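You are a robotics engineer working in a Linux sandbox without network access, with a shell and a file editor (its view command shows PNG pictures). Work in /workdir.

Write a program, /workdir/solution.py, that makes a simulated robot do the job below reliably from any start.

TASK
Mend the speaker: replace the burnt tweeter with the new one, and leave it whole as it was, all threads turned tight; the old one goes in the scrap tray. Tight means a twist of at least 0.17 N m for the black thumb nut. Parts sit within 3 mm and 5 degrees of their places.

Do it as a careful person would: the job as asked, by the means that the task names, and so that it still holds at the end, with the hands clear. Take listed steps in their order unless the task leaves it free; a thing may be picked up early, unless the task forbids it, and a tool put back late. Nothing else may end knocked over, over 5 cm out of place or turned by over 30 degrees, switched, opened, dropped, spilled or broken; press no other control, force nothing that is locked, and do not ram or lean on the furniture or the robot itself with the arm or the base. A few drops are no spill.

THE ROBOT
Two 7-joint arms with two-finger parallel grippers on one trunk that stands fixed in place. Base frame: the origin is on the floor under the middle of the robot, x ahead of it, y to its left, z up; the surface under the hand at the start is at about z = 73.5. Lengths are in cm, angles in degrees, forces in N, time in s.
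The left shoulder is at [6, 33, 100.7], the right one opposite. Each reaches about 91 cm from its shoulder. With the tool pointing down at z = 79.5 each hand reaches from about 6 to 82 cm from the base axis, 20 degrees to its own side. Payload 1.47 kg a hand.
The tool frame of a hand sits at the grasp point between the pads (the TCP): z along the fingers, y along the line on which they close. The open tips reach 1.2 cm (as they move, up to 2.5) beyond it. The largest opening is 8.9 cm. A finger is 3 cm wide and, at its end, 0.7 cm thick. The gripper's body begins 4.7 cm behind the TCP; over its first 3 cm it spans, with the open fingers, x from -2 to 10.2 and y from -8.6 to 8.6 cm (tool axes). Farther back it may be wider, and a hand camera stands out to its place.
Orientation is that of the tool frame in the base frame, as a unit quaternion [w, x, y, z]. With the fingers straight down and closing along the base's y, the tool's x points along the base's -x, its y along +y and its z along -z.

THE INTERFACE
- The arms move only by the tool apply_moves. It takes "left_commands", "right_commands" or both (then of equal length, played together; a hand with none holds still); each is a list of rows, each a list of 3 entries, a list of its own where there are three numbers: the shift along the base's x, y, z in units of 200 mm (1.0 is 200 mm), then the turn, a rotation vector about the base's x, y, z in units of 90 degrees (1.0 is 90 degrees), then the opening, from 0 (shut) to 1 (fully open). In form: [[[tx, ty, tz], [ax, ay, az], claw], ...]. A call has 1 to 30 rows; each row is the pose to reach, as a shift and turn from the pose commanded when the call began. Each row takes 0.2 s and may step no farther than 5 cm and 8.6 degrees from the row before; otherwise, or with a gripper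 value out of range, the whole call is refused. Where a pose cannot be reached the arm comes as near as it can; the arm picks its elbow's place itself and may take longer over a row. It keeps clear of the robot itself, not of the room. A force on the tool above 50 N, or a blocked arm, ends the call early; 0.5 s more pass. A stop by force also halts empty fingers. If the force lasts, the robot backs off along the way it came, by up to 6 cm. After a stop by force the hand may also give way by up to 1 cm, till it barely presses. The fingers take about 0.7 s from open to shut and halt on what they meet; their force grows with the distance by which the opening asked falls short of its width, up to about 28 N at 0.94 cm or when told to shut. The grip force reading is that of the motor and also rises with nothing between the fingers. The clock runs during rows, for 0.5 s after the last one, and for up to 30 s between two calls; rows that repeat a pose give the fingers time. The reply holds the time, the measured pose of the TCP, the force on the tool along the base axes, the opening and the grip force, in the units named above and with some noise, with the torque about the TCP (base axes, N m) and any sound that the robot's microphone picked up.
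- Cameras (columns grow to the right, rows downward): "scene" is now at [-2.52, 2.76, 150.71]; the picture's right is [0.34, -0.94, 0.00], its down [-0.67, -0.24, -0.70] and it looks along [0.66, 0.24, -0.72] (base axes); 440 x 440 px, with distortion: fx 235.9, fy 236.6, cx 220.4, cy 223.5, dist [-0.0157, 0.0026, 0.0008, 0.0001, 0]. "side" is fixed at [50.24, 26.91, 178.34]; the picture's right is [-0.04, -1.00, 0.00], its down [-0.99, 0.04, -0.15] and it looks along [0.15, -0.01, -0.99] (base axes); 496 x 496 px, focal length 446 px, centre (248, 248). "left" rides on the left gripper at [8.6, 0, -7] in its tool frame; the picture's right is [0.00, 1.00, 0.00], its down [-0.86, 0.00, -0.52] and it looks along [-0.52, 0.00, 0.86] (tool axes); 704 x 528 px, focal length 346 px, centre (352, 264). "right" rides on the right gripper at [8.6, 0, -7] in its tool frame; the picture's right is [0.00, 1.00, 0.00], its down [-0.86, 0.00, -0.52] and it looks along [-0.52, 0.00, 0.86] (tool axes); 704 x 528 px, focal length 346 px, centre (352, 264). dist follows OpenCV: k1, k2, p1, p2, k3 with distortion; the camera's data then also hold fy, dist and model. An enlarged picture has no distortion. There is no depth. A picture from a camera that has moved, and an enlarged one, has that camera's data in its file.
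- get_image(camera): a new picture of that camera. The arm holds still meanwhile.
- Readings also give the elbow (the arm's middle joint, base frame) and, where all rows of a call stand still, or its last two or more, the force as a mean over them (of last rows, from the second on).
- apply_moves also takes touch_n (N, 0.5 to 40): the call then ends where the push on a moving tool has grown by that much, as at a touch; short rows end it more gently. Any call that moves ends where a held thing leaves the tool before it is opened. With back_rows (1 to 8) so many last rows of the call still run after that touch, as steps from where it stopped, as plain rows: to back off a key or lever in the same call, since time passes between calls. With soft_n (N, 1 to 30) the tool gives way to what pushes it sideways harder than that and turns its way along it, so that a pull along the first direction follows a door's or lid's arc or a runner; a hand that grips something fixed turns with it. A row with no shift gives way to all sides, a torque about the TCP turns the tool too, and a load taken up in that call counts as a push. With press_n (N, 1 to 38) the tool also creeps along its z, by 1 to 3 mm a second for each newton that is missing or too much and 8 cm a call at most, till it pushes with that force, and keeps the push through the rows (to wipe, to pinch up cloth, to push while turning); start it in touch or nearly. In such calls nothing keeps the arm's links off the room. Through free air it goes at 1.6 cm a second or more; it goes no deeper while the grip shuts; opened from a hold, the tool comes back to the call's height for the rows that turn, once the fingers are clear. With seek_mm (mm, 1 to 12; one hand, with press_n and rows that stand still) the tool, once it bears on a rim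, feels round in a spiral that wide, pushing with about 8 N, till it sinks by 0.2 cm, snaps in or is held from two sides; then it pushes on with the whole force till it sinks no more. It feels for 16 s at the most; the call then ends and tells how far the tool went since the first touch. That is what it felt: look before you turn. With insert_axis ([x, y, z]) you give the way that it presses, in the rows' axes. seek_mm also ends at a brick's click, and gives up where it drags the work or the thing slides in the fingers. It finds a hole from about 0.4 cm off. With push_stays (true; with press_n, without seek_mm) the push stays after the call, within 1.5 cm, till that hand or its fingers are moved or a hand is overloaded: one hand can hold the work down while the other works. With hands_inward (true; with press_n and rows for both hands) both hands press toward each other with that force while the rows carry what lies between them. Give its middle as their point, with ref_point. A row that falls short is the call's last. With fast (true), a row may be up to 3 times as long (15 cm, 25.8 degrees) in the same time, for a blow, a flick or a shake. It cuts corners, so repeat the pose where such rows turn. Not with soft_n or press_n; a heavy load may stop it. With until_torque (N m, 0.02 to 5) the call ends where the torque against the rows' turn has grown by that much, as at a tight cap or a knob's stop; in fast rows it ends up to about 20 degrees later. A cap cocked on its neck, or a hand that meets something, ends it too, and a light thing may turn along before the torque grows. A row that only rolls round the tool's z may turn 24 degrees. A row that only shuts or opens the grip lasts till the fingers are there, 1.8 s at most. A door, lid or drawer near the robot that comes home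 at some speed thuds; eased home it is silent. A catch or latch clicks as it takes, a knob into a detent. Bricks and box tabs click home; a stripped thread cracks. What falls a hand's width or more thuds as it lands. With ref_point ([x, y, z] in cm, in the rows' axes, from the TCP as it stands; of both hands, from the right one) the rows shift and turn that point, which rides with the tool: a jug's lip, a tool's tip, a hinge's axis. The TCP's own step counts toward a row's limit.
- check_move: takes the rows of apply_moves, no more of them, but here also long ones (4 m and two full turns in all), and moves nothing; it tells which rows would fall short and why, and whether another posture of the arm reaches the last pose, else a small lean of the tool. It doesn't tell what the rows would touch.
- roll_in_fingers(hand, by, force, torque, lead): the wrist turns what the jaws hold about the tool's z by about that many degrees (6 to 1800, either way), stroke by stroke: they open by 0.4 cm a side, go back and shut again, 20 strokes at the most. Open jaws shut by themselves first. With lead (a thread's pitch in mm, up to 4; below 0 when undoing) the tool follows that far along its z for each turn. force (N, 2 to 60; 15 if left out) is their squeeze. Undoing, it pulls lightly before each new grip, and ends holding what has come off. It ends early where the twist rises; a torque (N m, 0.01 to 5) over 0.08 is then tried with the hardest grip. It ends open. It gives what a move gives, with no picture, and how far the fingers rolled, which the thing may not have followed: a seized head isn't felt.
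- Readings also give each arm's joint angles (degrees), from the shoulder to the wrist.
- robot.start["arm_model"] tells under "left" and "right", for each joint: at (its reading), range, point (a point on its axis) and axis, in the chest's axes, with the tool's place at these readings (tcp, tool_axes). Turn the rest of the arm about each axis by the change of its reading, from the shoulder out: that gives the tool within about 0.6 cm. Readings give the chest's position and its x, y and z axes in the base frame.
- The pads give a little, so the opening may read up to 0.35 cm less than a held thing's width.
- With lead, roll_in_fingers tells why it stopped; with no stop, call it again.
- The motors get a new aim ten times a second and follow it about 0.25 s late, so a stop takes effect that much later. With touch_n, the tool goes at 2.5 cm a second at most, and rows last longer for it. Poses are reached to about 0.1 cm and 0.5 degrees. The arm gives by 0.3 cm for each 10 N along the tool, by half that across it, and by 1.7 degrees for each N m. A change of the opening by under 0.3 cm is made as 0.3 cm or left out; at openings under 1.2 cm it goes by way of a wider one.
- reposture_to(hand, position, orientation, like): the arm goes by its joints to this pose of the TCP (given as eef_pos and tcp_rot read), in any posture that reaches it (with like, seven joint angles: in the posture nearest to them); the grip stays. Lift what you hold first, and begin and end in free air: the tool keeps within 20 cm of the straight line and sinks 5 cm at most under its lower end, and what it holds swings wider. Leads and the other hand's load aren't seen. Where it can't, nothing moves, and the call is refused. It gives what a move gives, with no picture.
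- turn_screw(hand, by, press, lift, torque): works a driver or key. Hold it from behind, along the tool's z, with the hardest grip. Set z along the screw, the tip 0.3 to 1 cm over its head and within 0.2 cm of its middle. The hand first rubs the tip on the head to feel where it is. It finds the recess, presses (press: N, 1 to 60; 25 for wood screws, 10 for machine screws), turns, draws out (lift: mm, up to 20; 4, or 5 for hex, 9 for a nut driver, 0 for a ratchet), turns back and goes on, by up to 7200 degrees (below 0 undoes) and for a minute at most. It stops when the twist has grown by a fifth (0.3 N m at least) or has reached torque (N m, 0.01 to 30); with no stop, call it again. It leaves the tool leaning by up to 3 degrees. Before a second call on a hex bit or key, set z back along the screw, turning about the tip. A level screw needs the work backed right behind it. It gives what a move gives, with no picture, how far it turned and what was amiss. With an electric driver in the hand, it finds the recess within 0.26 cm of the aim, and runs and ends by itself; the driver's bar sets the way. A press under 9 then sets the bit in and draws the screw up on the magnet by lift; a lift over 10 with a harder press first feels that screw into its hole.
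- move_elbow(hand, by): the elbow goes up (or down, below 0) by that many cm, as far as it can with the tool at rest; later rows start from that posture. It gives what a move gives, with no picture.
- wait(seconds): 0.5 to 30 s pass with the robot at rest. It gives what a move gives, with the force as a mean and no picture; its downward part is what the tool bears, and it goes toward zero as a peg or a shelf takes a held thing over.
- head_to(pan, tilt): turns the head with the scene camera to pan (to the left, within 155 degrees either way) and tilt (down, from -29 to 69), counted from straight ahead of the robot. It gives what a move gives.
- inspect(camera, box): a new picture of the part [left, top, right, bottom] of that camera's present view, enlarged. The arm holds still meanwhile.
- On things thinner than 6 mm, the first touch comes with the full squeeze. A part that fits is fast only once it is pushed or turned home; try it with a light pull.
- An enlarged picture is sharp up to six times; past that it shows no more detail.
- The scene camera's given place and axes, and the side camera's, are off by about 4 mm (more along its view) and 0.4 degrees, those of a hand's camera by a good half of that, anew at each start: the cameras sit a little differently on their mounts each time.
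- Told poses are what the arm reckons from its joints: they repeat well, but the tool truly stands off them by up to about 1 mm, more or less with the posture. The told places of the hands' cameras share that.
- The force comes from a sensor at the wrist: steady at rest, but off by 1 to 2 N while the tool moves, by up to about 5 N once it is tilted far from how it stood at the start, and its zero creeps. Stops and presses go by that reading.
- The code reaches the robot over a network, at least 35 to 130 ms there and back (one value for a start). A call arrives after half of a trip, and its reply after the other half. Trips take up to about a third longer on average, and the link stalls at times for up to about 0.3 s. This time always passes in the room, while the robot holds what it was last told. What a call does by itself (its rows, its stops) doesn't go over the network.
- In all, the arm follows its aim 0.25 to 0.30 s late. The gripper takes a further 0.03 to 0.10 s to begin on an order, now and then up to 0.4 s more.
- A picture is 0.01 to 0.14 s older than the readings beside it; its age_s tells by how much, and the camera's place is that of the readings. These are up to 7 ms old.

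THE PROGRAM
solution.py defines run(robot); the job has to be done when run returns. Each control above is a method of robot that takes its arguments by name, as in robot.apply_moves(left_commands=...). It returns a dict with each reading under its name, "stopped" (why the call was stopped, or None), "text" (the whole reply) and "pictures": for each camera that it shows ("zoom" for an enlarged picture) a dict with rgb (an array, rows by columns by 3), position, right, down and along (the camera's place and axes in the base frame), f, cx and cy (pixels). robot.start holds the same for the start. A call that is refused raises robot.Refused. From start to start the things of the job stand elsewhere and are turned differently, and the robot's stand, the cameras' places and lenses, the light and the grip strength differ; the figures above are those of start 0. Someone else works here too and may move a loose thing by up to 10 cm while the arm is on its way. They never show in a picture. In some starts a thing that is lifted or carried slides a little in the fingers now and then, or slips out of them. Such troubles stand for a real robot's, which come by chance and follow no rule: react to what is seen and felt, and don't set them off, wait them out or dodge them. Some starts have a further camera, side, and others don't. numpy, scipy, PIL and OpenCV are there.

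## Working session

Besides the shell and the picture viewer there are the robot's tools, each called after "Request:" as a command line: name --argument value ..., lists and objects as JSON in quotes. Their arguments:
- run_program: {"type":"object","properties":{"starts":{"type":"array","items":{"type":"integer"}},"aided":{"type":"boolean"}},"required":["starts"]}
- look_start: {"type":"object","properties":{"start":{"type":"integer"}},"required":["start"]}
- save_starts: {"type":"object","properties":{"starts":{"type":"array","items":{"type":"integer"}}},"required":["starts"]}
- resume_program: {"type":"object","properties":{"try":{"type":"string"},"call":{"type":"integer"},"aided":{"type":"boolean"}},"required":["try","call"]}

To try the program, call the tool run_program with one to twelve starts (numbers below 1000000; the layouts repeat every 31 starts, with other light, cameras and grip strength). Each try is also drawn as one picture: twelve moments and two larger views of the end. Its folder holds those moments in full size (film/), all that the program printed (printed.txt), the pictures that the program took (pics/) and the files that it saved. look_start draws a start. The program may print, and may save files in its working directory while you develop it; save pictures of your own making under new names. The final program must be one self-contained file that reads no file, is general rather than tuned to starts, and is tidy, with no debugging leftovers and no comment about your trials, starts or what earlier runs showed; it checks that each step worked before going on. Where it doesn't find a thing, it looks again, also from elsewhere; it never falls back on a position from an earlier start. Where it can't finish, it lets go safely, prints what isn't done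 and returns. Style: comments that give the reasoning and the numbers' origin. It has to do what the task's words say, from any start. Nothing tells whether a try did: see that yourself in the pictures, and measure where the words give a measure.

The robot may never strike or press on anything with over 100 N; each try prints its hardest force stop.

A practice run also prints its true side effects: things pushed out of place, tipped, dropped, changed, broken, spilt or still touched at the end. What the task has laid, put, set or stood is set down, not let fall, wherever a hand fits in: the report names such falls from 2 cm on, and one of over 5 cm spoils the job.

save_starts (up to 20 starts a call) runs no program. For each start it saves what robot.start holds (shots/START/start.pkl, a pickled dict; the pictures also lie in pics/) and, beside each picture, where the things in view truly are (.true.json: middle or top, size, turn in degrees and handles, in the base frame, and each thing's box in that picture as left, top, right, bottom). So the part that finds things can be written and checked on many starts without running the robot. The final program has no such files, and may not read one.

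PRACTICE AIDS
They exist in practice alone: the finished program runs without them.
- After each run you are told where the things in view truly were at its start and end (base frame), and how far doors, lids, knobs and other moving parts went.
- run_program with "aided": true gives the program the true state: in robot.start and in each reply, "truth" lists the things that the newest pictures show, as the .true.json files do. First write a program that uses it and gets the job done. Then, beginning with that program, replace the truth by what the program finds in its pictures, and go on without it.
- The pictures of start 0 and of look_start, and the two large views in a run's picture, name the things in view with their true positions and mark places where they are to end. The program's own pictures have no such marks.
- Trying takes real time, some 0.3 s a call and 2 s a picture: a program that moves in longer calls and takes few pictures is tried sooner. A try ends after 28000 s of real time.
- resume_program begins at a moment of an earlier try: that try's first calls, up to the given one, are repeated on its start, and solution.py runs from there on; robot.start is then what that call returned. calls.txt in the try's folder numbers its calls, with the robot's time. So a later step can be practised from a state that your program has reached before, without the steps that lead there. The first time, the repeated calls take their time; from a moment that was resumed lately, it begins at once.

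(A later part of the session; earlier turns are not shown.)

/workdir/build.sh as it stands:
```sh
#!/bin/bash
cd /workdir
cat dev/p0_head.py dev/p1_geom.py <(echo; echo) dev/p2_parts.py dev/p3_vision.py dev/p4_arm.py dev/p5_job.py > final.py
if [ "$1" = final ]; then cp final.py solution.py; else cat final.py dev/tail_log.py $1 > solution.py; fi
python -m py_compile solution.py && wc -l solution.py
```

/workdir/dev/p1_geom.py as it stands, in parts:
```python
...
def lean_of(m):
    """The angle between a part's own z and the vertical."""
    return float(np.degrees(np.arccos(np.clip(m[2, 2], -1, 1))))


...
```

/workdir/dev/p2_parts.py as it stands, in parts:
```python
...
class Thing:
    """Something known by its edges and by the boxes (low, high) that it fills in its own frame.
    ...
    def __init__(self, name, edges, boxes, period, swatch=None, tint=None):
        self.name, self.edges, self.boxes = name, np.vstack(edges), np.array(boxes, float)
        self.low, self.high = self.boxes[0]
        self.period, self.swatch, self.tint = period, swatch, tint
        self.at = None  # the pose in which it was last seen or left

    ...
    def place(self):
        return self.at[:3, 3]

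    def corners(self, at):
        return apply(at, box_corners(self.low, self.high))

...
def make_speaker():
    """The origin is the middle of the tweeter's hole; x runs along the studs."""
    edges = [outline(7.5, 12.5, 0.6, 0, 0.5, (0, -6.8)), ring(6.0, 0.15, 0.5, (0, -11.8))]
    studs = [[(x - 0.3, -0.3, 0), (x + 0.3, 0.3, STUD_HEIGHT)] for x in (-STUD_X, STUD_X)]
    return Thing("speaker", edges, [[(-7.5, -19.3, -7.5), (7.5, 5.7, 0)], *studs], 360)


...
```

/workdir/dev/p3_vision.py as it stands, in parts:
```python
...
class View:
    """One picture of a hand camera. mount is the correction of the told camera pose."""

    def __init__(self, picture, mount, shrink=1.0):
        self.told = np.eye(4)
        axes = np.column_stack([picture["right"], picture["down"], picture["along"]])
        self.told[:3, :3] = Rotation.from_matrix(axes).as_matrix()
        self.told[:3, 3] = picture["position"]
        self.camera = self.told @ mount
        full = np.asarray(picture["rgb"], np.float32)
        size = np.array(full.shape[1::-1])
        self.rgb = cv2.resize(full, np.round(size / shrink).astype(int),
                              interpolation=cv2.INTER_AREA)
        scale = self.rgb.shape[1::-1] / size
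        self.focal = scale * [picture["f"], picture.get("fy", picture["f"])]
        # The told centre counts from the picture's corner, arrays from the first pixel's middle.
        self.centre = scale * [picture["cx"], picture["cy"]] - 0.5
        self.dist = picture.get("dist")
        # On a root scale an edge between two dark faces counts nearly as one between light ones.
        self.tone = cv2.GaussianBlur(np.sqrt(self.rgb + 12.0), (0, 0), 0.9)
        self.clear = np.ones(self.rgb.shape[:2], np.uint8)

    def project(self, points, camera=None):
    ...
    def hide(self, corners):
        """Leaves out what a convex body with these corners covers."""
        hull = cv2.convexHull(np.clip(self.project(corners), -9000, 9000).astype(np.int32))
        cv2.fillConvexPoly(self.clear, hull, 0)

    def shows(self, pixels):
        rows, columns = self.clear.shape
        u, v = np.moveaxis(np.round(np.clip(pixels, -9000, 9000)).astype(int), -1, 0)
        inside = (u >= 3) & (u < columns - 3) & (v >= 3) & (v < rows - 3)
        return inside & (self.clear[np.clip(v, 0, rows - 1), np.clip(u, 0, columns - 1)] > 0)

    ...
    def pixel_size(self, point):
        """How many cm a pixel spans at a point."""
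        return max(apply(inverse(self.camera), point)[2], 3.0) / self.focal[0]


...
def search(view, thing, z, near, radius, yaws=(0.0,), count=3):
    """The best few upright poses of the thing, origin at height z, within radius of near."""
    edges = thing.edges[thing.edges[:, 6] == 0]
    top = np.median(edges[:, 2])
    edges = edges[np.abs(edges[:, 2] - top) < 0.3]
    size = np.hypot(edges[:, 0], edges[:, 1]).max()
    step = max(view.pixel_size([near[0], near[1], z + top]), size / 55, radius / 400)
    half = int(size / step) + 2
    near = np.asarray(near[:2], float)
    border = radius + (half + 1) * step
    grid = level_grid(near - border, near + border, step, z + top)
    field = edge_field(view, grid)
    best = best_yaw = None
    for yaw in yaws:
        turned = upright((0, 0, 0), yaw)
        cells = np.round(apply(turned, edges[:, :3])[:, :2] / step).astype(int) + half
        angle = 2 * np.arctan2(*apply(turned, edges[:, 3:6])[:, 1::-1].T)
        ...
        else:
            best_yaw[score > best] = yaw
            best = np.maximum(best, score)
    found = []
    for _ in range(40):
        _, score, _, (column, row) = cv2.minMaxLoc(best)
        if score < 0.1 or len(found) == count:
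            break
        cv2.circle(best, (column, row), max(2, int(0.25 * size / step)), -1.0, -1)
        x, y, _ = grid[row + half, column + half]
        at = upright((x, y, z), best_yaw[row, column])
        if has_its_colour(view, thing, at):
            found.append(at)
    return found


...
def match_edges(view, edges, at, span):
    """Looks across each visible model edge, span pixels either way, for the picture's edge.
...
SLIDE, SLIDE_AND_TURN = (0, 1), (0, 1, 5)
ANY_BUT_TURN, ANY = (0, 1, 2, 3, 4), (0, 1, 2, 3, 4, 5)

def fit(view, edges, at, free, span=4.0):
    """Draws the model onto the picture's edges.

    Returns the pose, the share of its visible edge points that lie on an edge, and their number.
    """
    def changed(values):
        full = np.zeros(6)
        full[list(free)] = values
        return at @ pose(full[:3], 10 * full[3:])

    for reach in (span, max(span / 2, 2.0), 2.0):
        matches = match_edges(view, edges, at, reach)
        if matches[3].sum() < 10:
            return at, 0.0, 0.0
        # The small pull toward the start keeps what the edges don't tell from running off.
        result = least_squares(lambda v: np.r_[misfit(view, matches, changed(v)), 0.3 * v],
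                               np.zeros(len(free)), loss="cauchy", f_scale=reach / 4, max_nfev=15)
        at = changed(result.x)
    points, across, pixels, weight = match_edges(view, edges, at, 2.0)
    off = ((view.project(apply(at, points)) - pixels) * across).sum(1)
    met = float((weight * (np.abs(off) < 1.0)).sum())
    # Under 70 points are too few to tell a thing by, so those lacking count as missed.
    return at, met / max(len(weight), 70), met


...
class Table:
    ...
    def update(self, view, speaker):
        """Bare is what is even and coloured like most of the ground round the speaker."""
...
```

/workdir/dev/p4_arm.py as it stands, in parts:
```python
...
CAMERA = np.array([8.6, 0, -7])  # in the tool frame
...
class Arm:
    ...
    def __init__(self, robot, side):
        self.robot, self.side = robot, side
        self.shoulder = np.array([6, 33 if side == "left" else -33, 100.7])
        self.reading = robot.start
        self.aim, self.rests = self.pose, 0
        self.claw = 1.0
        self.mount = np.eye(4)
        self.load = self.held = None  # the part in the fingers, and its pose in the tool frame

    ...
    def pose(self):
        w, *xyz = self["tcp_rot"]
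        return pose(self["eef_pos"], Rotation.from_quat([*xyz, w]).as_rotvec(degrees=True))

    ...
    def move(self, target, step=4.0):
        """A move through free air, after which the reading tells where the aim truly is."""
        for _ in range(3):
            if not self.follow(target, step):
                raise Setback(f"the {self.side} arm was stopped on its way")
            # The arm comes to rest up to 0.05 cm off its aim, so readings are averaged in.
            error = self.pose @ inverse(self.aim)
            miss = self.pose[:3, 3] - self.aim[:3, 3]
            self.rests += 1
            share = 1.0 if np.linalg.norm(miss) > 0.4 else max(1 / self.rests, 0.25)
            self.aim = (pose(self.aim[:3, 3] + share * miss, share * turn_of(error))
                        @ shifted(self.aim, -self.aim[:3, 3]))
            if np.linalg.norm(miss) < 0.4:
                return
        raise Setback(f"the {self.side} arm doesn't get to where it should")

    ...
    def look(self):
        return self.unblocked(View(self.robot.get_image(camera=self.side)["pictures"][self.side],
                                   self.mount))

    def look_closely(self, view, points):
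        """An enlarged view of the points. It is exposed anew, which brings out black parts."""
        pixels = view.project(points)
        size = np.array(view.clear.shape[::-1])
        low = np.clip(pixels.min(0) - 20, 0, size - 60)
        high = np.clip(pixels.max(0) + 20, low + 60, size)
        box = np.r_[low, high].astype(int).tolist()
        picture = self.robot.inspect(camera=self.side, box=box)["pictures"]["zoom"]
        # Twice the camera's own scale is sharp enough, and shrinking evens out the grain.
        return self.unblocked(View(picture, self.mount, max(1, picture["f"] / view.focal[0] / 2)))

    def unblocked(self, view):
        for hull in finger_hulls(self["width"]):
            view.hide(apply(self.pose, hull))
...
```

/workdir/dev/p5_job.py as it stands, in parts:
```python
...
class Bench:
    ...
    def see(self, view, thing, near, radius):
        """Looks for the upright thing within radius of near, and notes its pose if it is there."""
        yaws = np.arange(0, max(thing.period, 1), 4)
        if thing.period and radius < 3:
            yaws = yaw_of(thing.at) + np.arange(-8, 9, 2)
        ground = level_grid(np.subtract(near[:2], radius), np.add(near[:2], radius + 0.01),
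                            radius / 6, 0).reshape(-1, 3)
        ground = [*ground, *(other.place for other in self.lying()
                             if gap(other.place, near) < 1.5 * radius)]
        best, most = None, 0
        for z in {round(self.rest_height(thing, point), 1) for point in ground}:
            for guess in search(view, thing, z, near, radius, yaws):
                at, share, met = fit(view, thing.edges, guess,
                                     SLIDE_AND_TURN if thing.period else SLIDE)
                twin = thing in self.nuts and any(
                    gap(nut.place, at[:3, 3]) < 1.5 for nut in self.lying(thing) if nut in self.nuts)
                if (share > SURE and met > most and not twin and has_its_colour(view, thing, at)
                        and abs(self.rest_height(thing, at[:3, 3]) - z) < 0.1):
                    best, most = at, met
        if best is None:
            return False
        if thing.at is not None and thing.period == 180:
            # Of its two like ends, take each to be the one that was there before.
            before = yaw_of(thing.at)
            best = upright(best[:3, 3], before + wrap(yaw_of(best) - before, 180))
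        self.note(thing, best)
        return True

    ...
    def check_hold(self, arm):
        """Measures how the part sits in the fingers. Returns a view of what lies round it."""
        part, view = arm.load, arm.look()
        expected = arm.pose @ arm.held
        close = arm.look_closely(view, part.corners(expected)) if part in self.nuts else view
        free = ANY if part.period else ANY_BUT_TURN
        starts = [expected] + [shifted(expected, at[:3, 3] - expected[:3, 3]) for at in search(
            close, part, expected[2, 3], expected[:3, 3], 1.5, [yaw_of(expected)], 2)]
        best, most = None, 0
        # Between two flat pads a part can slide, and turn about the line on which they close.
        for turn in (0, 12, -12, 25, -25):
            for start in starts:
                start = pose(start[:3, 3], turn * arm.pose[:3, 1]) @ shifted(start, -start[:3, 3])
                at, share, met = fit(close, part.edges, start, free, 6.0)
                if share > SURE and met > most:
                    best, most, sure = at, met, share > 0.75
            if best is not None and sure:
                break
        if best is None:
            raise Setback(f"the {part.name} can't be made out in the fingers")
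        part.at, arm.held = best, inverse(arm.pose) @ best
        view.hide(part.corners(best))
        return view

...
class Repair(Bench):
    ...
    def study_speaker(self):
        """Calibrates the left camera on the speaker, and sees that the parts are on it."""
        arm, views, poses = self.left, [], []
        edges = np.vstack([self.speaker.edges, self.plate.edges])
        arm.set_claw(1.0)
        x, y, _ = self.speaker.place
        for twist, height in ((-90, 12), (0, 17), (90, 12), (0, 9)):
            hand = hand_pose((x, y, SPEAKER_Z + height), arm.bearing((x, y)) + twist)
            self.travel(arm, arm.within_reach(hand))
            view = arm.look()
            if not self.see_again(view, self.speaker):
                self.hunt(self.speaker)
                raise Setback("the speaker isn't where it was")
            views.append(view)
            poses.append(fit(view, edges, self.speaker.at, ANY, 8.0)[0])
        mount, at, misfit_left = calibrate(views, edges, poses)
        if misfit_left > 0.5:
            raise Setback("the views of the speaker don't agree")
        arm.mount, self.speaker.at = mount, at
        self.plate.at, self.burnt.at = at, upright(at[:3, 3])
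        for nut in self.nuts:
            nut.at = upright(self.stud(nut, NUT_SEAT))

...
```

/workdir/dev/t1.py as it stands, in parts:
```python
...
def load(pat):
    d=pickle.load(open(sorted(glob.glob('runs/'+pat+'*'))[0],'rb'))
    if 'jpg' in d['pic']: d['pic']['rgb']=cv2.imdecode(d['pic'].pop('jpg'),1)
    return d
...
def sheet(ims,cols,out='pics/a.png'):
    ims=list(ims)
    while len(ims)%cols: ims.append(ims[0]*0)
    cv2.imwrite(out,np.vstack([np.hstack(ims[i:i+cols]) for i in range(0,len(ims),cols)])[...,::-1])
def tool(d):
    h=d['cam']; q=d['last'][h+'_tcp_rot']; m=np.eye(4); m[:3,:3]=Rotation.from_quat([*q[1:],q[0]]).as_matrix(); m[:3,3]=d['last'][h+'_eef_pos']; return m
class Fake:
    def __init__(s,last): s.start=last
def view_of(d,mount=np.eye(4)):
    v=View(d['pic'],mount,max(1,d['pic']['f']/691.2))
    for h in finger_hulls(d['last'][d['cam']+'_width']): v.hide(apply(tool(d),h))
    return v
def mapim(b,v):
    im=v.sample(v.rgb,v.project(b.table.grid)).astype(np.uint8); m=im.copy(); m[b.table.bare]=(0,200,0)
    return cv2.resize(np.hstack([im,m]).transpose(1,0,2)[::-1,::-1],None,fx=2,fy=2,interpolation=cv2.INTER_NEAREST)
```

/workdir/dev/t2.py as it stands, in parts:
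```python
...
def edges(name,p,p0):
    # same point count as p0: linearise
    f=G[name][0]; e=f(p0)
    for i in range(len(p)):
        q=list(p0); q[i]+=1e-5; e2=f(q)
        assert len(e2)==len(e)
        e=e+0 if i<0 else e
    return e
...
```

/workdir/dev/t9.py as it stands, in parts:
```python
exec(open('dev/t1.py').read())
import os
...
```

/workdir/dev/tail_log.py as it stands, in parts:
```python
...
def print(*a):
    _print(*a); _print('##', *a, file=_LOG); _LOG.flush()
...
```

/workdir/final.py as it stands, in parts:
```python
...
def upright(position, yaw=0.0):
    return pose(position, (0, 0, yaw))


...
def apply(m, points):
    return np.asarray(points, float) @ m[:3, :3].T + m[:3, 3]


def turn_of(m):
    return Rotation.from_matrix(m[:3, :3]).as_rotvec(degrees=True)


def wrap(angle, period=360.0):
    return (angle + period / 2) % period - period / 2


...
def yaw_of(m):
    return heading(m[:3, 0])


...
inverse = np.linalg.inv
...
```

```bash
cd /workdir && python - <<'EOF'
import re
def sub(path, old, new):
    s=open(path).read(); assert s.count(old)==1,(path,old,s.count(old)); open(path,'w').write(s.replace(old,new))
sub('dev/p3_vision.py','''    """One picture of a hand camera. mount is the correction of the told camera pose."""

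    def __init__(self, picture, mount, shrink=1.0):''','''    """One picture of a hand camera.

    Its told pose is corrected by offset, in the base frame, and by mount, in its own.
    """

    def __init__(self, picture, offset, mount, shrink=1.0):''')
sub('dev/p3_vision.py','''self.told[:3, 3] = picture["position"]''','''self.told[:3, 3] = np.subtract(picture["position"], offset)''')
sub('dev/p3_vision.py','''def fit(view, edges, at, free, span=4.0):
    """Draws the model onto the picture's edges.
''','''def fit(view, edges, at, free, slack=0.0):
    """Draws the model onto the picture's edges, from which it may lie slack cm off.
''')
sub('dev/p3_vision.py','''    for reach in (span, max(span / 2, 2.0), 2.0):
''','''    span = np.clip(slack / view.pixel_size(at[:3, 3]), 4, 16)
    for reach in [*np.geomspace(span, 2, 2 if span < 6 else 3), 2.0]:
''')
sub('dev/p4_arm.py','''        self.mount = np.eye(4)
''','''        self.mount, self.offsets = np.eye(4), []
''')
sub('dev/p4_arm.py','''        return self.unblocked(View(self.robot.get_image(camera=self.side)["pictures"][self.side],
                                   self.mount))
''','''        picture = self.robot.get_image(camera=self.side)["pictures"][self.side]
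        # The camera's told place stands off the told pose of the tool by a steady 1 or 2 mm.
        self.offsets.append(picture["position"] - apply(self.pose, CAMERA))
        return self.view(picture)
''')
sub('dev/p4_arm.py','''        return self.unblocked(View(picture, self.mount, max(1, picture["f"] / view.focal[0] / 2)))

    def unblocked(self, view):
''','''        return self.view(picture, max(1, picture["f"] / view.focal[0] / 2))

    def view(self, picture, shrink=1.0):
        view = View(picture, np.mean(self.offsets, 0), self.mount, shrink)
''')
sub('dev/p4_arm.py','''            share = 1.0 if np.linalg.norm(miss) > 0.4 else max(1 / self.rests, 0.25)
''','''            there = np.linalg.norm(miss) < 0.4 and np.linalg.norm(turn_of(error)) < 1.5
            share = max(1 / self.rests, 0.25) if there else 1.0
''')
sub('dev/p4_arm.py','''            if np.linalg.norm(miss) < 0.4:
                return
''','''            if there:
                return
''')
sub('dev/p5_job.py','''            for guess in search(view, thing, z, near, radius, yaws):
                at, share, met = fit(view, thing.edges, guess,
                                     SLIDE_AND_TURN if thing.period else SLIDE)
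''','''            # The search is as coarse as about a fortieth of the thing's size.
            guesses = [(guess, thing.size / 40) for guess in search(view, thing, z, near, radius, yaws)]
            if thing.at is not None and abs(thing.place[2] - z) < 0.1:
                guesses.append((upright((*thing.place[:2], z), yaw_of(thing.at)), 0))
            for guess, slack in guesses:
                at, share, met = fit(view, thing.edges, guess,
                                     SLIDE_AND_TURN if thing.period else SLIDE, slack)
''')
sub('dev/p2_parts.py','''        self.period, self.swatch, self.tint = period, swatch, tint
''','''        self.size = np.hypot(*self.edges[:, :2].T).max()
        self.period, self.swatch, self.tint = period, swatch, tint
''')
sub('dev/p3_vision.py','''    size = np.hypot(edges[:, 0], edges[:, 1]).max()
    step = max(view.pixel_size([near[0], near[1], z + top]), size / 55, radius / 400)
    half = int(size / step) + 2
''','''    step = max(view.pixel_size([near[0], near[1], z + top]), thing.size / 55, radius / 400)
    half = int(thing.size / step) + 2
''')
sub('dev/p3_vision.py','int(0.25 * size / step)','int(0.25 * thing.size / step)')
sub('dev/p5_job.py','start, free, 6.0)','start, free, 0.2)')
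sub('dev/p5_job.py','self.speaker.at, ANY, 8.0)','self.speaker.at, ANY, 0.4)')
sub('dev/t1.py',"v=View(d['pic'],mount,max(1,d['pic']['f']/691.2))","v=View(d['pic'],off,mount,max(1,d['pic']['f']/691.2))")
sub('dev/t1.py',"def view_of(d,mount=np.eye(4)):","def view_of(d,mount=np.eye(4),off=(0,0,0)):")
EOF
./build.sh; cat > dev/t10.py <<'EOF'
exec(open('dev/t1.py').read())
import os
_fit=fit; F=[]
def fit(*a):
    r=_fit(*a); F.append((round(r[1],2),int(r[2]))); return r
for run,off,at0 in (('012_start30',(0.027,0.12,-0.06),upright((76.1,21.6,81),-14)),('012_start1',(-0.16,0.04,-0.07),upright((62.1,26,81),49.5))):
  mount=pickle.load(open(f'runs/{run}/cal.pkl','rb'))[0]
  for f in sorted(glob.glob(f'runs/{run}/q*.pkl')):
    d=load(run+'/'+os.path.basename(f))
    if d['pic']['f']>400: continue
    v=view_of(d,mount,off); b=Bench(Fake(d['last']))
    tr=[t for t in d['truth'] if t['name']=='aluminium face plate']
    at=at0
    if run=='012_start30' and int(f[-8:-4])>24: at=upright((71.15,23.05,81),-9)
    out=[]
    for rad,err in ((1.5,0.1),(1.5,0.8),(13,6),(30,10)):
        b.speaker.at=upright(at[:3,3]+(err,-err*.5,0),yaw_of(at)+3*err); F.clear(); t0=time.time()
        r=b.see(v,b.speaker,b.speaker.place,rad)
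        out.append(('%5.2f %5.2f %5.1f'%(*(b.speaker.place-at[:3,3])[:2],wrap(yaw_of(b.speaker.at)-yaw_of(at))) if r else '      --         ')+' %s'%[x[0] for x in sorted(F)[::-1][:2]]+' %d'%sorted(F+[(0,0)])[-1][1])
    print(os.path.basename(f),' | '.join(out))
EOF
python dev/t10.py
```

```text
1298 solution.py
q0004.pkl  0.15 -0.08  -0.6 [0.99, 0.99] 233 |  0.15 -0.08  -0.6 [0.99, 0.41] 233 |  0.15 -0.08  -0.6 [0.99, 0.74] 233 |  0.15 -0.08  -0.6 [0.99, 0.74] 233
q0006.pkl -0.23 -0.11  -0.6 [0.87, 0.46] 60 | -0.23 -0.11  -0.6 [0.87, 0.51] 60 |       --          [0.57, 0.17] 78 |       --          [0.27, 0.19] 58
q0009.pkl  0.07 -0.01  -0.6 [0.99, 0.99] 126 |  0.07 -0.01  -0.6 [0.99, 0.16] 126 |  0.07 -0.01  -0.6 [0.99, 0.62] 126 |  0.07 -0.01  -0.6 [0.99, 0.61] 126
q0011.pkl  0.07 -0.05  -0.7 [0.99, 0.99] 233 |  0.07 -0.05  -0.7 [0.99, 0.25] 233 |  0.07 -0.05  -0.7 [0.99, 0.8] 233 |  0.07 -0.05  -0.7 [0.99, 0.71] 233
q0013.pkl  0.07 -0.05  -0.6 [0.98, 0.97] 230 |  0.07 -0.05  -0.6 [0.98, 0.24] 230 |  0.07 -0.05  -0.6 [0.98, 0.73] 230 |  0.07 -0.05  -0.6 [0.98, 0.67] 230
q0015.pkl  0.06 -0.02  -0.6 [0.84, 0.83] 155 |  0.06 -0.02  -0.6 [0.83, 0.22] 154 |  0.06 -0.02  -0.6 [0.83, 0.63] 154 |  0.06 -0.02  -0.6 [0.83, 0.6] 154
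q0018.pkl       --          [0.6, 0.56] 93 |       --          [0.59, 0.22] 91 |       --          [0.56, 0.46] 87 |       --          [0.58, 0.58] 89
q0020.pkl  0.04 -0.01  -0.6 [0.99, 0.99] 228 |  0.04 -0.01  -0.6 [0.99, 0.18] 228 |  0.04 -0.01  -0.6 [0.99, 0.74] 228 |  0.04 -0.01  -0.6 [0.99, 0.7] 228
q0027.pkl  0.07 -0.02  -0.3 [0.8, 0.8] 111 |  0.05 -0.01  -0.2 [0.7, 0.19] 99 |  0.07 -0.02  -0.3 [0.8, 0.58] 111 |  0.07 -0.02  -0.3 [0.8, 0.58] 111
q0030.pkl  0.07 -0.12  -0.1 [0.97, 0.96] 202 |  0.07 -0.12  -0.1 [0.97, 0.2] 201 |  0.07 -0.12  -0.1 [0.97, 0.8] 201 |  0.07 -0.12  -0.1 [0.96, 0.47] 200
q0032.pkl  0.03 -0.06  -0.2 [0.79, 0.79] 103 |  0.03 -0.06  -0.2 [0.79, 0.21] 103 |  0.03 -0.06  -0.2 [0.78, 0.67] 102 |  0.03 -0.06  -0.2 [0.78, 0.68] 102
q0087.pkl       --          [0.0] 0 |       --          [0.0] 0 |       --          [0.5, 0.37] 38 |       --          [0.23, 0.19] 30
q0094.pkl       --          [0.0] 0 |       --          [0.0] 0 |       --          [0.21, 0.11] 17 |       --          [0.13, 0.13] 15
q0098.pkl  0.05 -0.03  -0.1 [0.98, 0.98] 204 |  0.05 -0.03  -0.1 [0.98, 0.25] 204 |  0.05 -0.04  -0.1 [0.98, 0.69] 203 |  0.05 -0.04  -0.1 [0.98, 0.68] 204
q0100.pkl  0.02  0.03  -0.1 [0.65, 0.65] 102 |  0.02  0.03  -0.1 [0.65, 0.2] 102 |  0.02  0.03  -0.1 [0.65, 0.53] 102 |  0.02  0.03  -0.1 [0.64, 0.63] 101
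q0155.pkl       --          [0.31] 21 |       --          [0.0] 0 |       --          [0.29, 0.15] 24 |       --          [0.38, 0.26] 32
q0162.pkl       --          [0.0] 0 |       --          [0.0] 0 |       --          [0.17, 0.16] 12 |       --          [0.17, 0.15] 12
q0166.pkl  0.04 -0.01  -0.0 [0.91, 0.91] 199 |  0.04 -0.01  -0.0 [0.9, 0.17] 198 |  0.04 -0.01  -0.0 [0.91, 0.72] 199 |  0.04 -0.01  -0.0 [0.9, 0.74] 198
q0168.pkl  0.01  0.03  -0.1 [0.8, 0.48] 115 |  0.01  0.03  -0.1 [0.8, 0.17] 115 |  0.01  0.03  -0.1 [0.8, 0.62] 115 |  0.01  0.03  -0.1 [0.8, 0.62] 115
q0176.pkl       --          [0.0] 0 |       --          [0.0] 0 |       --          [0.0] 0 |       --          [0.31, 0.22] 21
q0004.pkl  0.08  0.08   0.0 [0.99, 0.99] 233 |  0.08  0.08   0.1 [0.99, 0.26] 233 |  0.08  0.08   0.0 [0.99, 0.73] 233 |  0.08  0.08   0.0 [0.99, 0.73] 233
q0006.pkl -0.05 -0.01   0.0 [0.97, 0.97] 144 | -0.05 -0.01   0.0 [0.97, 0.32] 144 | -0.05 -0.01   0.1 [0.97, 0.62] 144 | -0.05 -0.01   0.1 [0.97, 0.63] 144
q0009.pkl  0.03  0.06   0.1 [0.85, 0.84] 128 |  0.03  0.06   0.1 [0.85, 0.23] 128 |  0.03  0.06   0.1 [0.84, 0.66] 126 |  0.03  0.06   0.1 [0.83, 0.58] 125
q0011.pkl  0.05  0.03   0.0 [0.99, 0.99] 142 |  0.05  0.03   0.0 [0.99, 0.24] 142 |  0.05  0.03   0.0 [0.99, 0.65] 142 |  0.05  0.03   0.0 [0.99, 0.65] 142
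q0014.pkl  0.05  0.04   0.3 [0.81, 0.79] 122 |  0.05  0.04   0.2 [0.81, 0.2] 122 |  0.05  0.04   0.3 [0.8, 0.59] 121 |  0.05  0.04   0.3 [0.79, 0.62] 120
q0016.pkl  0.09  0.02  -0.1 [0.98, 0.98] 145 |  0.09  0.02  -0.1 [0.98, 0.28] 145 |  0.09  0.02  -0.1 [0.98, 0.65] 145 |  0.09  0.02  -0.1 [0.98, 0.65] 145
q0018.pkl  0.10  0.04  -0.0 [0.98, 0.98] 203 |  0.10  0.04  -0.0 [0.98, 0.2] 203 |  0.10  0.04  -0.0 [0.98, 0.7] 203 |  0.10  0.04  -0.0 [0.98, 0.69] 203
q0020.pkl  0.09  0.04  -0.3 [0.79, 0.78] 106 |  0.09  0.04  -0.3 [0.79, 0.27] 106 |  0.09  0.04  -0.3 [0.79, 0.58] 106 |  0.09  0.04  -0.3 [0.78, 0.57] 105
q0022.pkl  0.04  0.04   0.0 [0.98, 0.98] 144 |  0.04  0.04   0.0 [0.98, 0.21] 144 |  0.04  0.04   0.0 [0.98, 0.67] 144 |  0.04  0.04   0.0 [0.98, 0.67] 144
q0025.pkl  0.08  0.10  -0.0 [0.98, 0.97] 216 |  0.08  0.10  -0.0 [0.97, 0.22] 215 |  0.08  0.09  -0.0 [0.97, 0.44] 215 |  0.08  0.09  -0.0 [0.97, 0.44] 215
q0027.pkl  0.07  0.05  -0.1 [0.99, 0.99] 228 |  0.07  0.05  -0.1 [0.99, 0.23] 228 |  0.07  0.05  -0.1 [0.99, 0.76] 228 |  0.07  0.05  -0.1 [0.99, 0.76] 228
q0029.pkl  0.07 -0.00   0.1 [0.96, 0.96] 179 |  0.07 -0.01   0.1 [0.95, 0.18] 178 |  0.07 -0.00   0.1 [0.97, 0.45] 180 |  0.07 -0.00   0.1 [0.96, 0.45] 179
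q0031.pkl  0.10  0.04   0.0 [0.87, 0.87] 181 |  0.10  0.04   0.0 [0.87, 0.17] 181 |  0.10  0.04   0.0 [0.87, 0.64] 181 |  0.10  0.04   0.0 [0.87, 0.63] 181
q0034.pkl  0.09 -0.01   0.1 [0.95, 0.95] 155 |  0.09 -0.01   0.1 [0.94, 0.21] 154 |  0.09 -0.01   0.1 [0.94, 0.79] 154 |  0.09 -0.01   0.1 [0.94, 0.79] 153
q0036.pkl  0.05  0.01   0.1 [0.79, 0.79] 87 |  0.05  0.01   0.1 [0.79, 0.27] 87 |  0.04  0.01   0.1 [0.79, 0.67] 87 |  0.05  0.01   0.1 [0.79, 0.55] 87
q0092.pkl       --          [0.16] 10 |       --          [0.16] 10 |       --          [0.31, 0.22] 21 |       --          [0.23, 0.21] 36
q0099.pkl       --          [0.0] 0 |       --          [0.0] 0 |       --          [0.19, 0.17] 13 |       --          [0.2, 0.19] 18
q0103.pkl  0.01  0.06  -0.3 [0.95, 0.95] 208 |  0.01  0.06  -0.3 [0.96, 0.28] 209 |  0.01  0.06  -0.3 [0.96, 0.7] 209 |  0.01  0.06  -0.3 [0.95, 0.74] 208
q0105.pkl  0.01  0.07  -0.3 [0.73, 0.73] 130 |  0.01  0.07  -0.3 [0.73, 0.25] 130 |  0.01  0.07  -0.3 [0.72, 0.66] 129 |  0.01  0.07  -0.3 [0.72, 0.66] 129
q0161.pkl       --          [0.29, 0.12] 20 |       --          [0.0] 0 |       --          [0.39, 0.35] 27 |       --          [0.28, 0.27] 22
q0168.pkl       --          [0.0] 0 |       --          [0.0] 0 |       --          [0.23, 0.22] 16 |       --          [0.18, 0.15] 16
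q0172.pkl -0.01  0.08  -0.2 [0.94, 0.93] 212 | -0.01  0.08  -0.2 [0.95, 0.26] 215 | -0.01  0.08  -0.2 [0.94, 0.56] 214 | -0.01  0.08  -0.2 [0.95, 0.62] 215
q0174.pkl -0.05  0.13  -0.2 [0.76, 0.59] 116 | -0.05  0.13  -0.2 [0.76, 0.29] 116 | -0.05  0.13  -0.2 [0.75, 0.58] 114 | -0.05  0.13  -0.2 [0.76, 0.58] 116
q0182.pkl       --          [0.0] 0 |       --          [0.0] 0 |       --          [0.19, 0.18] 13 |       --          [0.3, 0.25] 22
q0187.pkl       --          [0.34, 0.16] 23 |       --          [0.17, 0.15] 11 |       --          [0.28, 0.25] 33 |       --          [0.23, 0.22] 36
```

```bash
cd /workdir && grep -ho '"name": "[^"]*"' shots/*/pics/*.true.json | sort | uniq -c; cat > dev/t11.py <<'EOF'
exec(open('dev/t1.py').read())
ims=[]
for run,n,off,at in (('012_start30','q0018',(0.027,0.12,-0.06),upright((76.16,21.58,81),-14.6)),('012_start30','q0100',(0.027,0.12,-0.06),upright((71.17,23.08,81),-9.1)),('012_start1','q0105',(-0.16,0.04,-0.07),upright((62.11,26.07,81),49.2)),('012_start1','q0174',(-0.16,0.04,-0.07),upright((62.05,26.13,81),49.3))):
    mount=pickle.load(open(f'runs/{run}/cal.pkl','rb'))[0]
    d=load(run+'/'+n); v=view_of(d,mount,off); sp=make_speaker()
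    at,sh,met=fit(v,sp.edges,at,SLIDE_AND_TURN,0.3)
    a2,s2,_=fit(v,sp.edges,at,ANY,0.3); print(n,sh,s2,(inverse(at)@a2)[:3,3],turn_of(inverse(at)@a2))
    pts,ac,px,w=match_edges(v,sp.edges,at,4.0); q=v.project(apply(at,pts)); o=((q-px)*ac).sum(1)
    im=v.rgb.astype(np.uint8).copy()
    for p,oo,ww,a in zip(q,o,w,ac):
        c=(0,255,0) if abs(oo)<1 and ww>0.5 else (255,0,255) if ww>0.5 else (255,255,0)
        cv2.circle(im,tuple(np.round(p).astype(int)),2,c,-1); cv2.line(im,tuple(np.round(p).astype(int)),tuple(np.round(p-a*oo*8).astype(int)),c,1)
    ims.append(im)
sheet(ims,2)
EOF
python dev/t11.py
```

```text
    160 "name": "aluminium face plate"
    320 "name": "black thumb nut"
    160 "name": "burnt tweeter"
    160 "name": "cherry wall speaker"
    160 "name": "new tweeter"
    108 "name": "scrap tray"
    160 "name": "scrap"
q0018 0.5632872550718246 0.9430071430821573 [-0.004 -0.025  0.087] [-0.152 -0.061  0.08 ]
q0100 0.650183955325356 0.9203750030903877 [0.021 0.01  0.029] [-0.268 -0.142  0.079]
q0105 0.7167805932753579 0.9436527209335499 [0.019 0.023 0.064] [-0.02   0.162  0.024]
q0174 0.7641792297363281 0.9211092311025455 [ 0.002 -0.02   0.055] [0.035 0.262 0.077]
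```

View /workdir/pics/a.png

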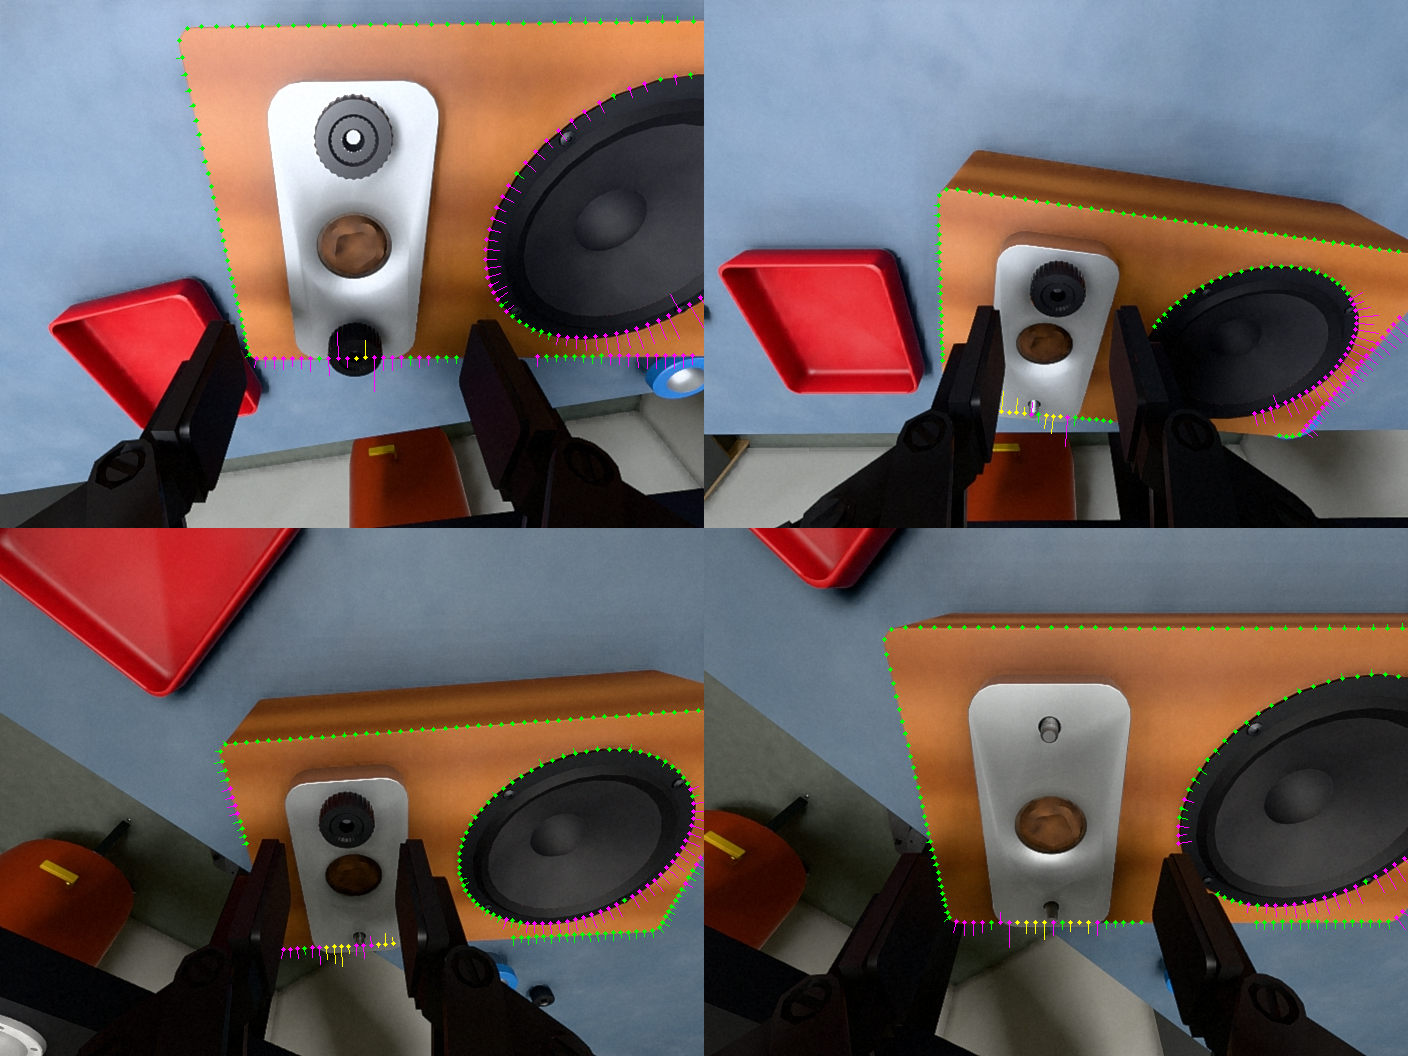

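```bash
cd /workdir && cat > dev/sub.py <<'EOF'
def sub(path, old, new):
    s=open(path).read(); assert s.count(old)==1,(path,old,s.count(old)); open(path,'w').write(s.replace(old,new))
P1,P2,P3,P4,P5=['dev/p1_geom.py','dev/p2_parts.py','dev/p3_vision.py','dev/p4_arm.py','dev/p5_job.py']
EOF
python - <<'EOF'
exec(open('dev/sub.py').read())
sub(P2,'''    return Thing("speaker", edges, [[(-7.5, -19.3, -7.5), (7.5, 5.7, 0)], *studs], 360)
''','''    # The woofer and the long sides also fit when turned end for end; the wood here doesn't.
    return Thing("speaker", edges, [[(-7.5, -19.3, -7.5), (7.5, 5.7, 0)], *studs], 360,
                 swatch=np.array([(x, 4.3, 0) for x in np.arange(-6.5, 7, 0.5)]),
                 tint=lambda red, green, blue: red > 1.15 * blue)
''')
sub(P5,'''                twin = thing in''','''                if thing is self.speaker and share > 0.35:
                    # On a thing this big, the 1 mm by which the hand's told pose is off shows.
                    loose = fit(view, thing.edges, at, ANY)
                    if abs(loose[0][2, 3] - z) < 0.6 and lean_of(loose[0]) < 1.5:
                        at, share, met = upright((*loose[0][:2, 3], z), yaw_of(loose[0])), *loose[1:]
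                twin = thing in''')
EOF
./build.sh; python dev/t10.py | cut -c1-200
cat > dev/t12.py <<'EOF'
exec(open('dev/t1.py').read())
ims=[]
for run,off,at0,ns in (('012_start30',(0.027,0.12,-0.06),upright((76.1,21.6,81),-14),('q0004','q0006','q0087','q0155','q0176')),('012_start1',(-0.16,0.04,-0.07),upright((62.1,26,81),49.5),('q0004','q0006','q0092','q0182','q0187'))):
    mount=pickle.load(open(f'runs/{run}/cal.pkl','rb'))[0]; b=None
    for n in ns:
        d=load(run+'/'+n); v=view_of(d,mount,off); b=b or Bench(Fake(d['last'])); b.speaker.at=at0
        if n>'q0010':
            part=b.plate if n>'q0170' else b.nuts[0]
            v.hide(part.corners(tool(d)@pose((0,0,part.grip),(180,0,0))))
        b.table.update(v,b.speaker); ims.append(mapim(b,v))
print(ims[0].shape)
sheet(ims,5)
EOF
python dev/t12.py
```

```text
1306 solution.py
q0004.pkl  0.12 -0.07  -0.6 [0.99, 0.99] 233 |  0.12 -0.07  -0.6 [0.99, 0.99] 233 |  0.12 -0.07  -0.6 [0.99, 0.99] 233 |  0.12 -0.07  -0.6 [0.99, 0.99] 233
q0006.pkl -0.23 -0.11  -0.6 [0.87, 0.85] 60 | -0.23 -0.11  -0.6 [0.87, 0.85] 60 |       --          [0.33, 0.17] 39 |       --          [0.27, 0.18] 58
q0009.pkl  0.06 -0.03  -0.6 [0.99, 0.99] 126 |  0.07 -0.03  -0.6 [0.99, 0.99] 126 |  0.06 -0.04  -0.6 [0.99, 0.99] 126 |  0.06 -0.03  -0.6 [0.99, 0.99] 126
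q0011.pkl  0.07 -0.03  -0.6 [0.99, 0.99] 233 |  0.07 -0.03  -0.6 [0.99, 0.99] 233 |  0.07 -0.03  -0.6 [0.99, 0.99] 233 |  0.07 -0.03  -0.6 [0.99, 0.99] 233
q0013.pkl  0.05 -0.02  -0.6 [0.99, 0.99] 234 |  0.05 -0.02  -0.6 [0.99, 0.98] 234 |  0.05 -0.02  -0.6 [0.99, 0.98] 234 |  0.05 -0.02  -0.6 [0.99, 0.98] 234
q0015.pkl  0.06 -0.01  -0.6 [0.98, 0.98] 182 |  0.06 -0.01  -0.6 [0.98, 0.83] 181 |  0.06 -0.01  -0.6 [0.98, 0.83] 181 |  0.06 -0.01  -0.6 [0.98, 0.83] 182
q0018.pkl  0.07  0.02  -0.6 [0.94, 0.94] 146 |  0.07  0.02  -0.6 [0.94, 0.59] 146 |  0.07  0.02  -0.6 [0.94, 0.76] 146 |  0.07  0.02  -0.6 [0.94, 0.58] 146
q0020.pkl  0.03 -0.00  -0.6 [0.99, 0.99] 228 |  0.03 -0.00  -0.6 [0.99, 0.99] 228 |  0.03 -0.00  -0.6 [0.99, 0.99] 228 |  0.03 -0.00  -0.6 [0.99, 0.99] 228
q0027.pkl  0.08 -0.04  -0.1 [0.93, 0.93] 128 |  0.08 -0.04  -0.1 [0.93, 0.7] 128 |  0.08 -0.04  -0.1 [0.93, 0.8] 128 |  0.08 -0.04  -0.1 [0.93, 0.8] 128
q0030.pkl  0.07 -0.08  -0.1 [0.99, 0.99] 206 |  0.07 -0.08  -0.1 [0.99, 0.97] 206 |  0.07 -0.08  -0.1 [0.99, 0.97] 206 |  0.07 -0.08  -0.1 [0.99, 0.96] 206
q0032.pkl  0.05 -0.06  -0.1 [0.96, 0.96] 122 |  0.05 -0.06  -0.1 [0.96, 0.79] 122 |  0.06 -0.06  -0.1 [0.96, 0.78] 122 |  0.06 -0.06  -0.1 [0.96, 0.78] 122
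q0087.pkl       --          [0.0] 0 |       --          [0.0] 0 |       --          [0.0] 0 |       --          [0.22, 0.18] 21
q0094.pkl       --          [0.0] 0 |       --          [0.0] 0 |       --          [0.0] 0 |       --          [0.3, 0.0] 21
q0098.pkl  0.06 -0.00  -0.1 [0.99, 0.99] 206 |  0.06  0.00  -0.0 [0.99, 0.98] 206 |  0.06 -0.00  -0.0 [0.99, 0.98] 206 |  0.06 -0.00  -0.1 [0.99, 0.98] 206
q0100.pkl  0.04  0.04  -0.0 [0.92, 0.91] 145 |  0.04  0.04  -0.0 [0.92, 0.65] 145 |  0.04  0.04  -0.0 [0.92, 0.68] 145 |  0.04  0.04  -0.0 [0.91, 0.68] 144
q0155.pkl       --          [0.31] 21 |       --          [0.0] 0 |       --          [0.33, 0.0] 23 |       --          [0.45, 0.39] 32
q0162.pkl       --          [0.0] 0 |       --          [0.0] 0 |       --          [0.0] 0 |       --          [0.0] 0
q0166.pkl  0.05  0.03  -0.0 [0.99, 0.99] 217 |  0.05  0.03  -0.0 [0.99, 0.9] 217 |  0.05  0.03  -0.0 [0.99, 0.91] 217 |  0.05  0.03  -0.0 [0.99, 0.9] 217
q0168.pkl  0.02  0.03   0.0 [0.92, 0.8] 131 |  0.02  0.03   0.0 [0.92, 0.8] 131 |  0.02  0.03   0.0 [0.92, 0.8] 131 |  0.02  0.03   0.0 [0.92, 0.8] 131
q0176.pkl       --          [0.0] 0 |       --          [0.0] 0 |       --          [0.0] 0 |       --          [0.23, 0.0] 16
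q0004.pkl  0.09  0.05   0.1 [0.99, 0.99] 233 |  0.09  0.05   0.1 [0.99, 0.99] 233 |  0.08  0.05   0.1 [0.99, 0.99] 233 |  0.09  0.05   0.1 [0.99, 0.99] 233
q0006.pkl -0.05 -0.05   0.1 [0.97, 0.97] 145 | -0.05 -0.05   0.1 [0.97, 0.97] 145 | -0.05 -0.05   0.1 [0.97, 0.97] 145 | -0.05 -0.05   0.1 [0.97, 0.97] 145
q0009.pkl  0.04  0.04  -0.1 [0.93, 0.93] 140 |  0.04  0.04  -0.1 [0.93, 0.85] 140 |  0.04  0.04  -0.1 [0.93, 0.84] 140 |  0.04  0.04  -0.1 [0.93, 0.83] 140
q0011.pkl  0.05  0.02   0.1 [0.99, 0.99] 142 |  0.05  0.02   0.1 [0.99, 0.99] 142 |  0.05  0.02   0.1 [0.99, 0.99] 142 |  0.05  0.02   0.1 [0.99, 0.99] 142
q0014.pkl  0.05  0.01  -0.1 [0.98, 0.98] 145 |  0.05  0.01  -0.1 [0.98, 0.81] 145 |  0.05  0.01  -0.1 [0.98, 0.8] 145 |  0.05  0.01  -0.1 [0.98, 0.79] 145
q0016.pkl  0.11  0.00  -0.0 [0.99, 0.99] 145 |  0.11  0.00  -0.0 [0.99, 0.98] 145 |  0.11  0.00  -0.0 [0.99, 0.98] 145 |  0.11  0.00   0.0 [0.99, 0.98] 145
q0018.pkl  0.09  0.05   0.0 [0.98, 0.98] 204 |  0.09  0.05   0.0 [0.98, 0.98] 204 |  0.09  0.05   0.0 [0.98, 0.98] 203 |  0.09  0.05   0.0 [0.98, 0.98] 204
q0020.pkl  0.12  0.00  -0.0 [0.98, 0.98] 130 |  0.11  0.00  -0.0 [0.98, 0.79] 130 |  0.11  0.00  -0.0 [0.98, 0.79] 130 |  0.12  0.00  -0.0 [0.98, 0.78] 130
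q0022.pkl  0.05  0.03   0.1 [0.99, 0.99] 144 |  0.04  0.03   0.1 [0.99, 0.98] 144 |  0.04  0.03   0.1 [0.99, 0.98] 144 |  0.04  0.03   0.1 [0.99, 0.98] 144
q0025.pkl       --          [0.98, 0.97] 216 |       --          [0.97, 0.97] 215 | 10.30 -8.85 179.8 [0.69, 0.38] 146 | 10.42 -8.76 -180.0 [0.74, 0.42] 157
q0027.pkl  0.09  0.05  -0.1 [0.99, 0.99] 228 |  0.09  0.05  -0.1 [0.99, 0.99] 228 |  0.09  0.05  -0.1 [0.99, 0.99] 228 |  0.09  0.05  -0.1 [0.99, 0.99] 228
q0029.pkl  0.10  0.04  -0.1 [0.97, 0.97] 180 |  0.10  0.04  -0.1 [0.97, 0.95] 180 |  0.10  0.04  -0.1 [0.97, 0.97] 180 |  0.10  0.04  -0.1 [0.97, 0.96] 180
q0031.pkl       --          [0.98, 0.87] 206 |       --          [0.17] 36 | 10.45 -8.80 180.0 [0.76, 0.66] 145 | 10.45 -8.80 180.0 [0.76, 0.66] 144
q0034.pkl  0.12  0.04  -0.0 [0.99, 0.99] 161 |  0.12  0.04  -0.0 [0.99, 0.94] 161 |  0.12  0.04  -0.0 [0.99, 0.94] 161 |  0.12  0.04  -0.0 [0.99, 0.94] 161
q0036.pkl  0.13  0.06   0.1 [0.97, 0.97] 106 |  0.13  0.06   0.1 [0.97, 0.79] 106 |  0.13  0.06   0.1 [0.97, 0.79] 106 |  0.13  0.06   0.1 [0.97, 0.79] 106
q0092.pkl       --          [0.16] 10 |       --          [0.16] 10 |       --          [0.31, 0.22] 21 |       --          [0.32, 0.25] 22
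q0099.pkl       --          [0.0] 0 |       --          [0.0] 0 |       --          [0.0] 0 |       --          [0.0] 0
q0103.pkl -0.00  0.10  -0.3 [0.98, 0.98] 215 | -0.00  0.10  -0.3 [0.98, 0.96] 215 | -0.00  0.10  -0.3 [0.98, 0.96] 215 | -0.00  0.10  -0.3 [0.98, 0.95] 215
q0105.pkl  0.01  0.10  -0.3 [0.94, 0.94] 167 |  0.01  0.10  -0.3 [0.94, 0.73] 166 |  0.01  0.10  -0.3 [0.94, 0.72] 167 |  0.01  0.10  -0.3 [0.95, 0.72] 168
q0161.pkl       --          [0.29, 0.12] 20 |       --          [0.0] 0 |       --          [0.39, 0.35] 27 |       --          [0.28, 0.23] 22
q0168.pkl       --          [0.0] 0 |       --          [0.0] 0 |       --          [0.0] 0 |       --          [0.23, 0.21] 22
q0172.pkl -0.02  0.11  -0.2 [0.99, 0.99] 225 | -0.02  0.11  -0.2 [0.99, 0.95] 225 | -0.02  0.11  -0.2 [0.99, 0.94] 225 | -0.02  0.11  -0.2 [0.99, 0.95] 225
q0174.pkl -0.03  0.12  -0.1 [0.92, 0.76] 139 | -0.03  0.12  -0.1 [0.92, 0.76] 139 | -0.03  0.12  -0.1 [0.92, 0.75] 139 | -0.03  0.12  -0.1 [0.92, 0.76] 139
q0182.pkl       --          [0.0] 0 |       --          [0.0] 0 |       --          [0.0] 0 |       --          [0.17, 0.0] 12
q0187.pkl       --          [0.34] 23 |       --          [0.15] 10 |       --          [0.25, 0.0] 17 |       --          [0.21, 0.2] 35
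(560, 640, 3)
```

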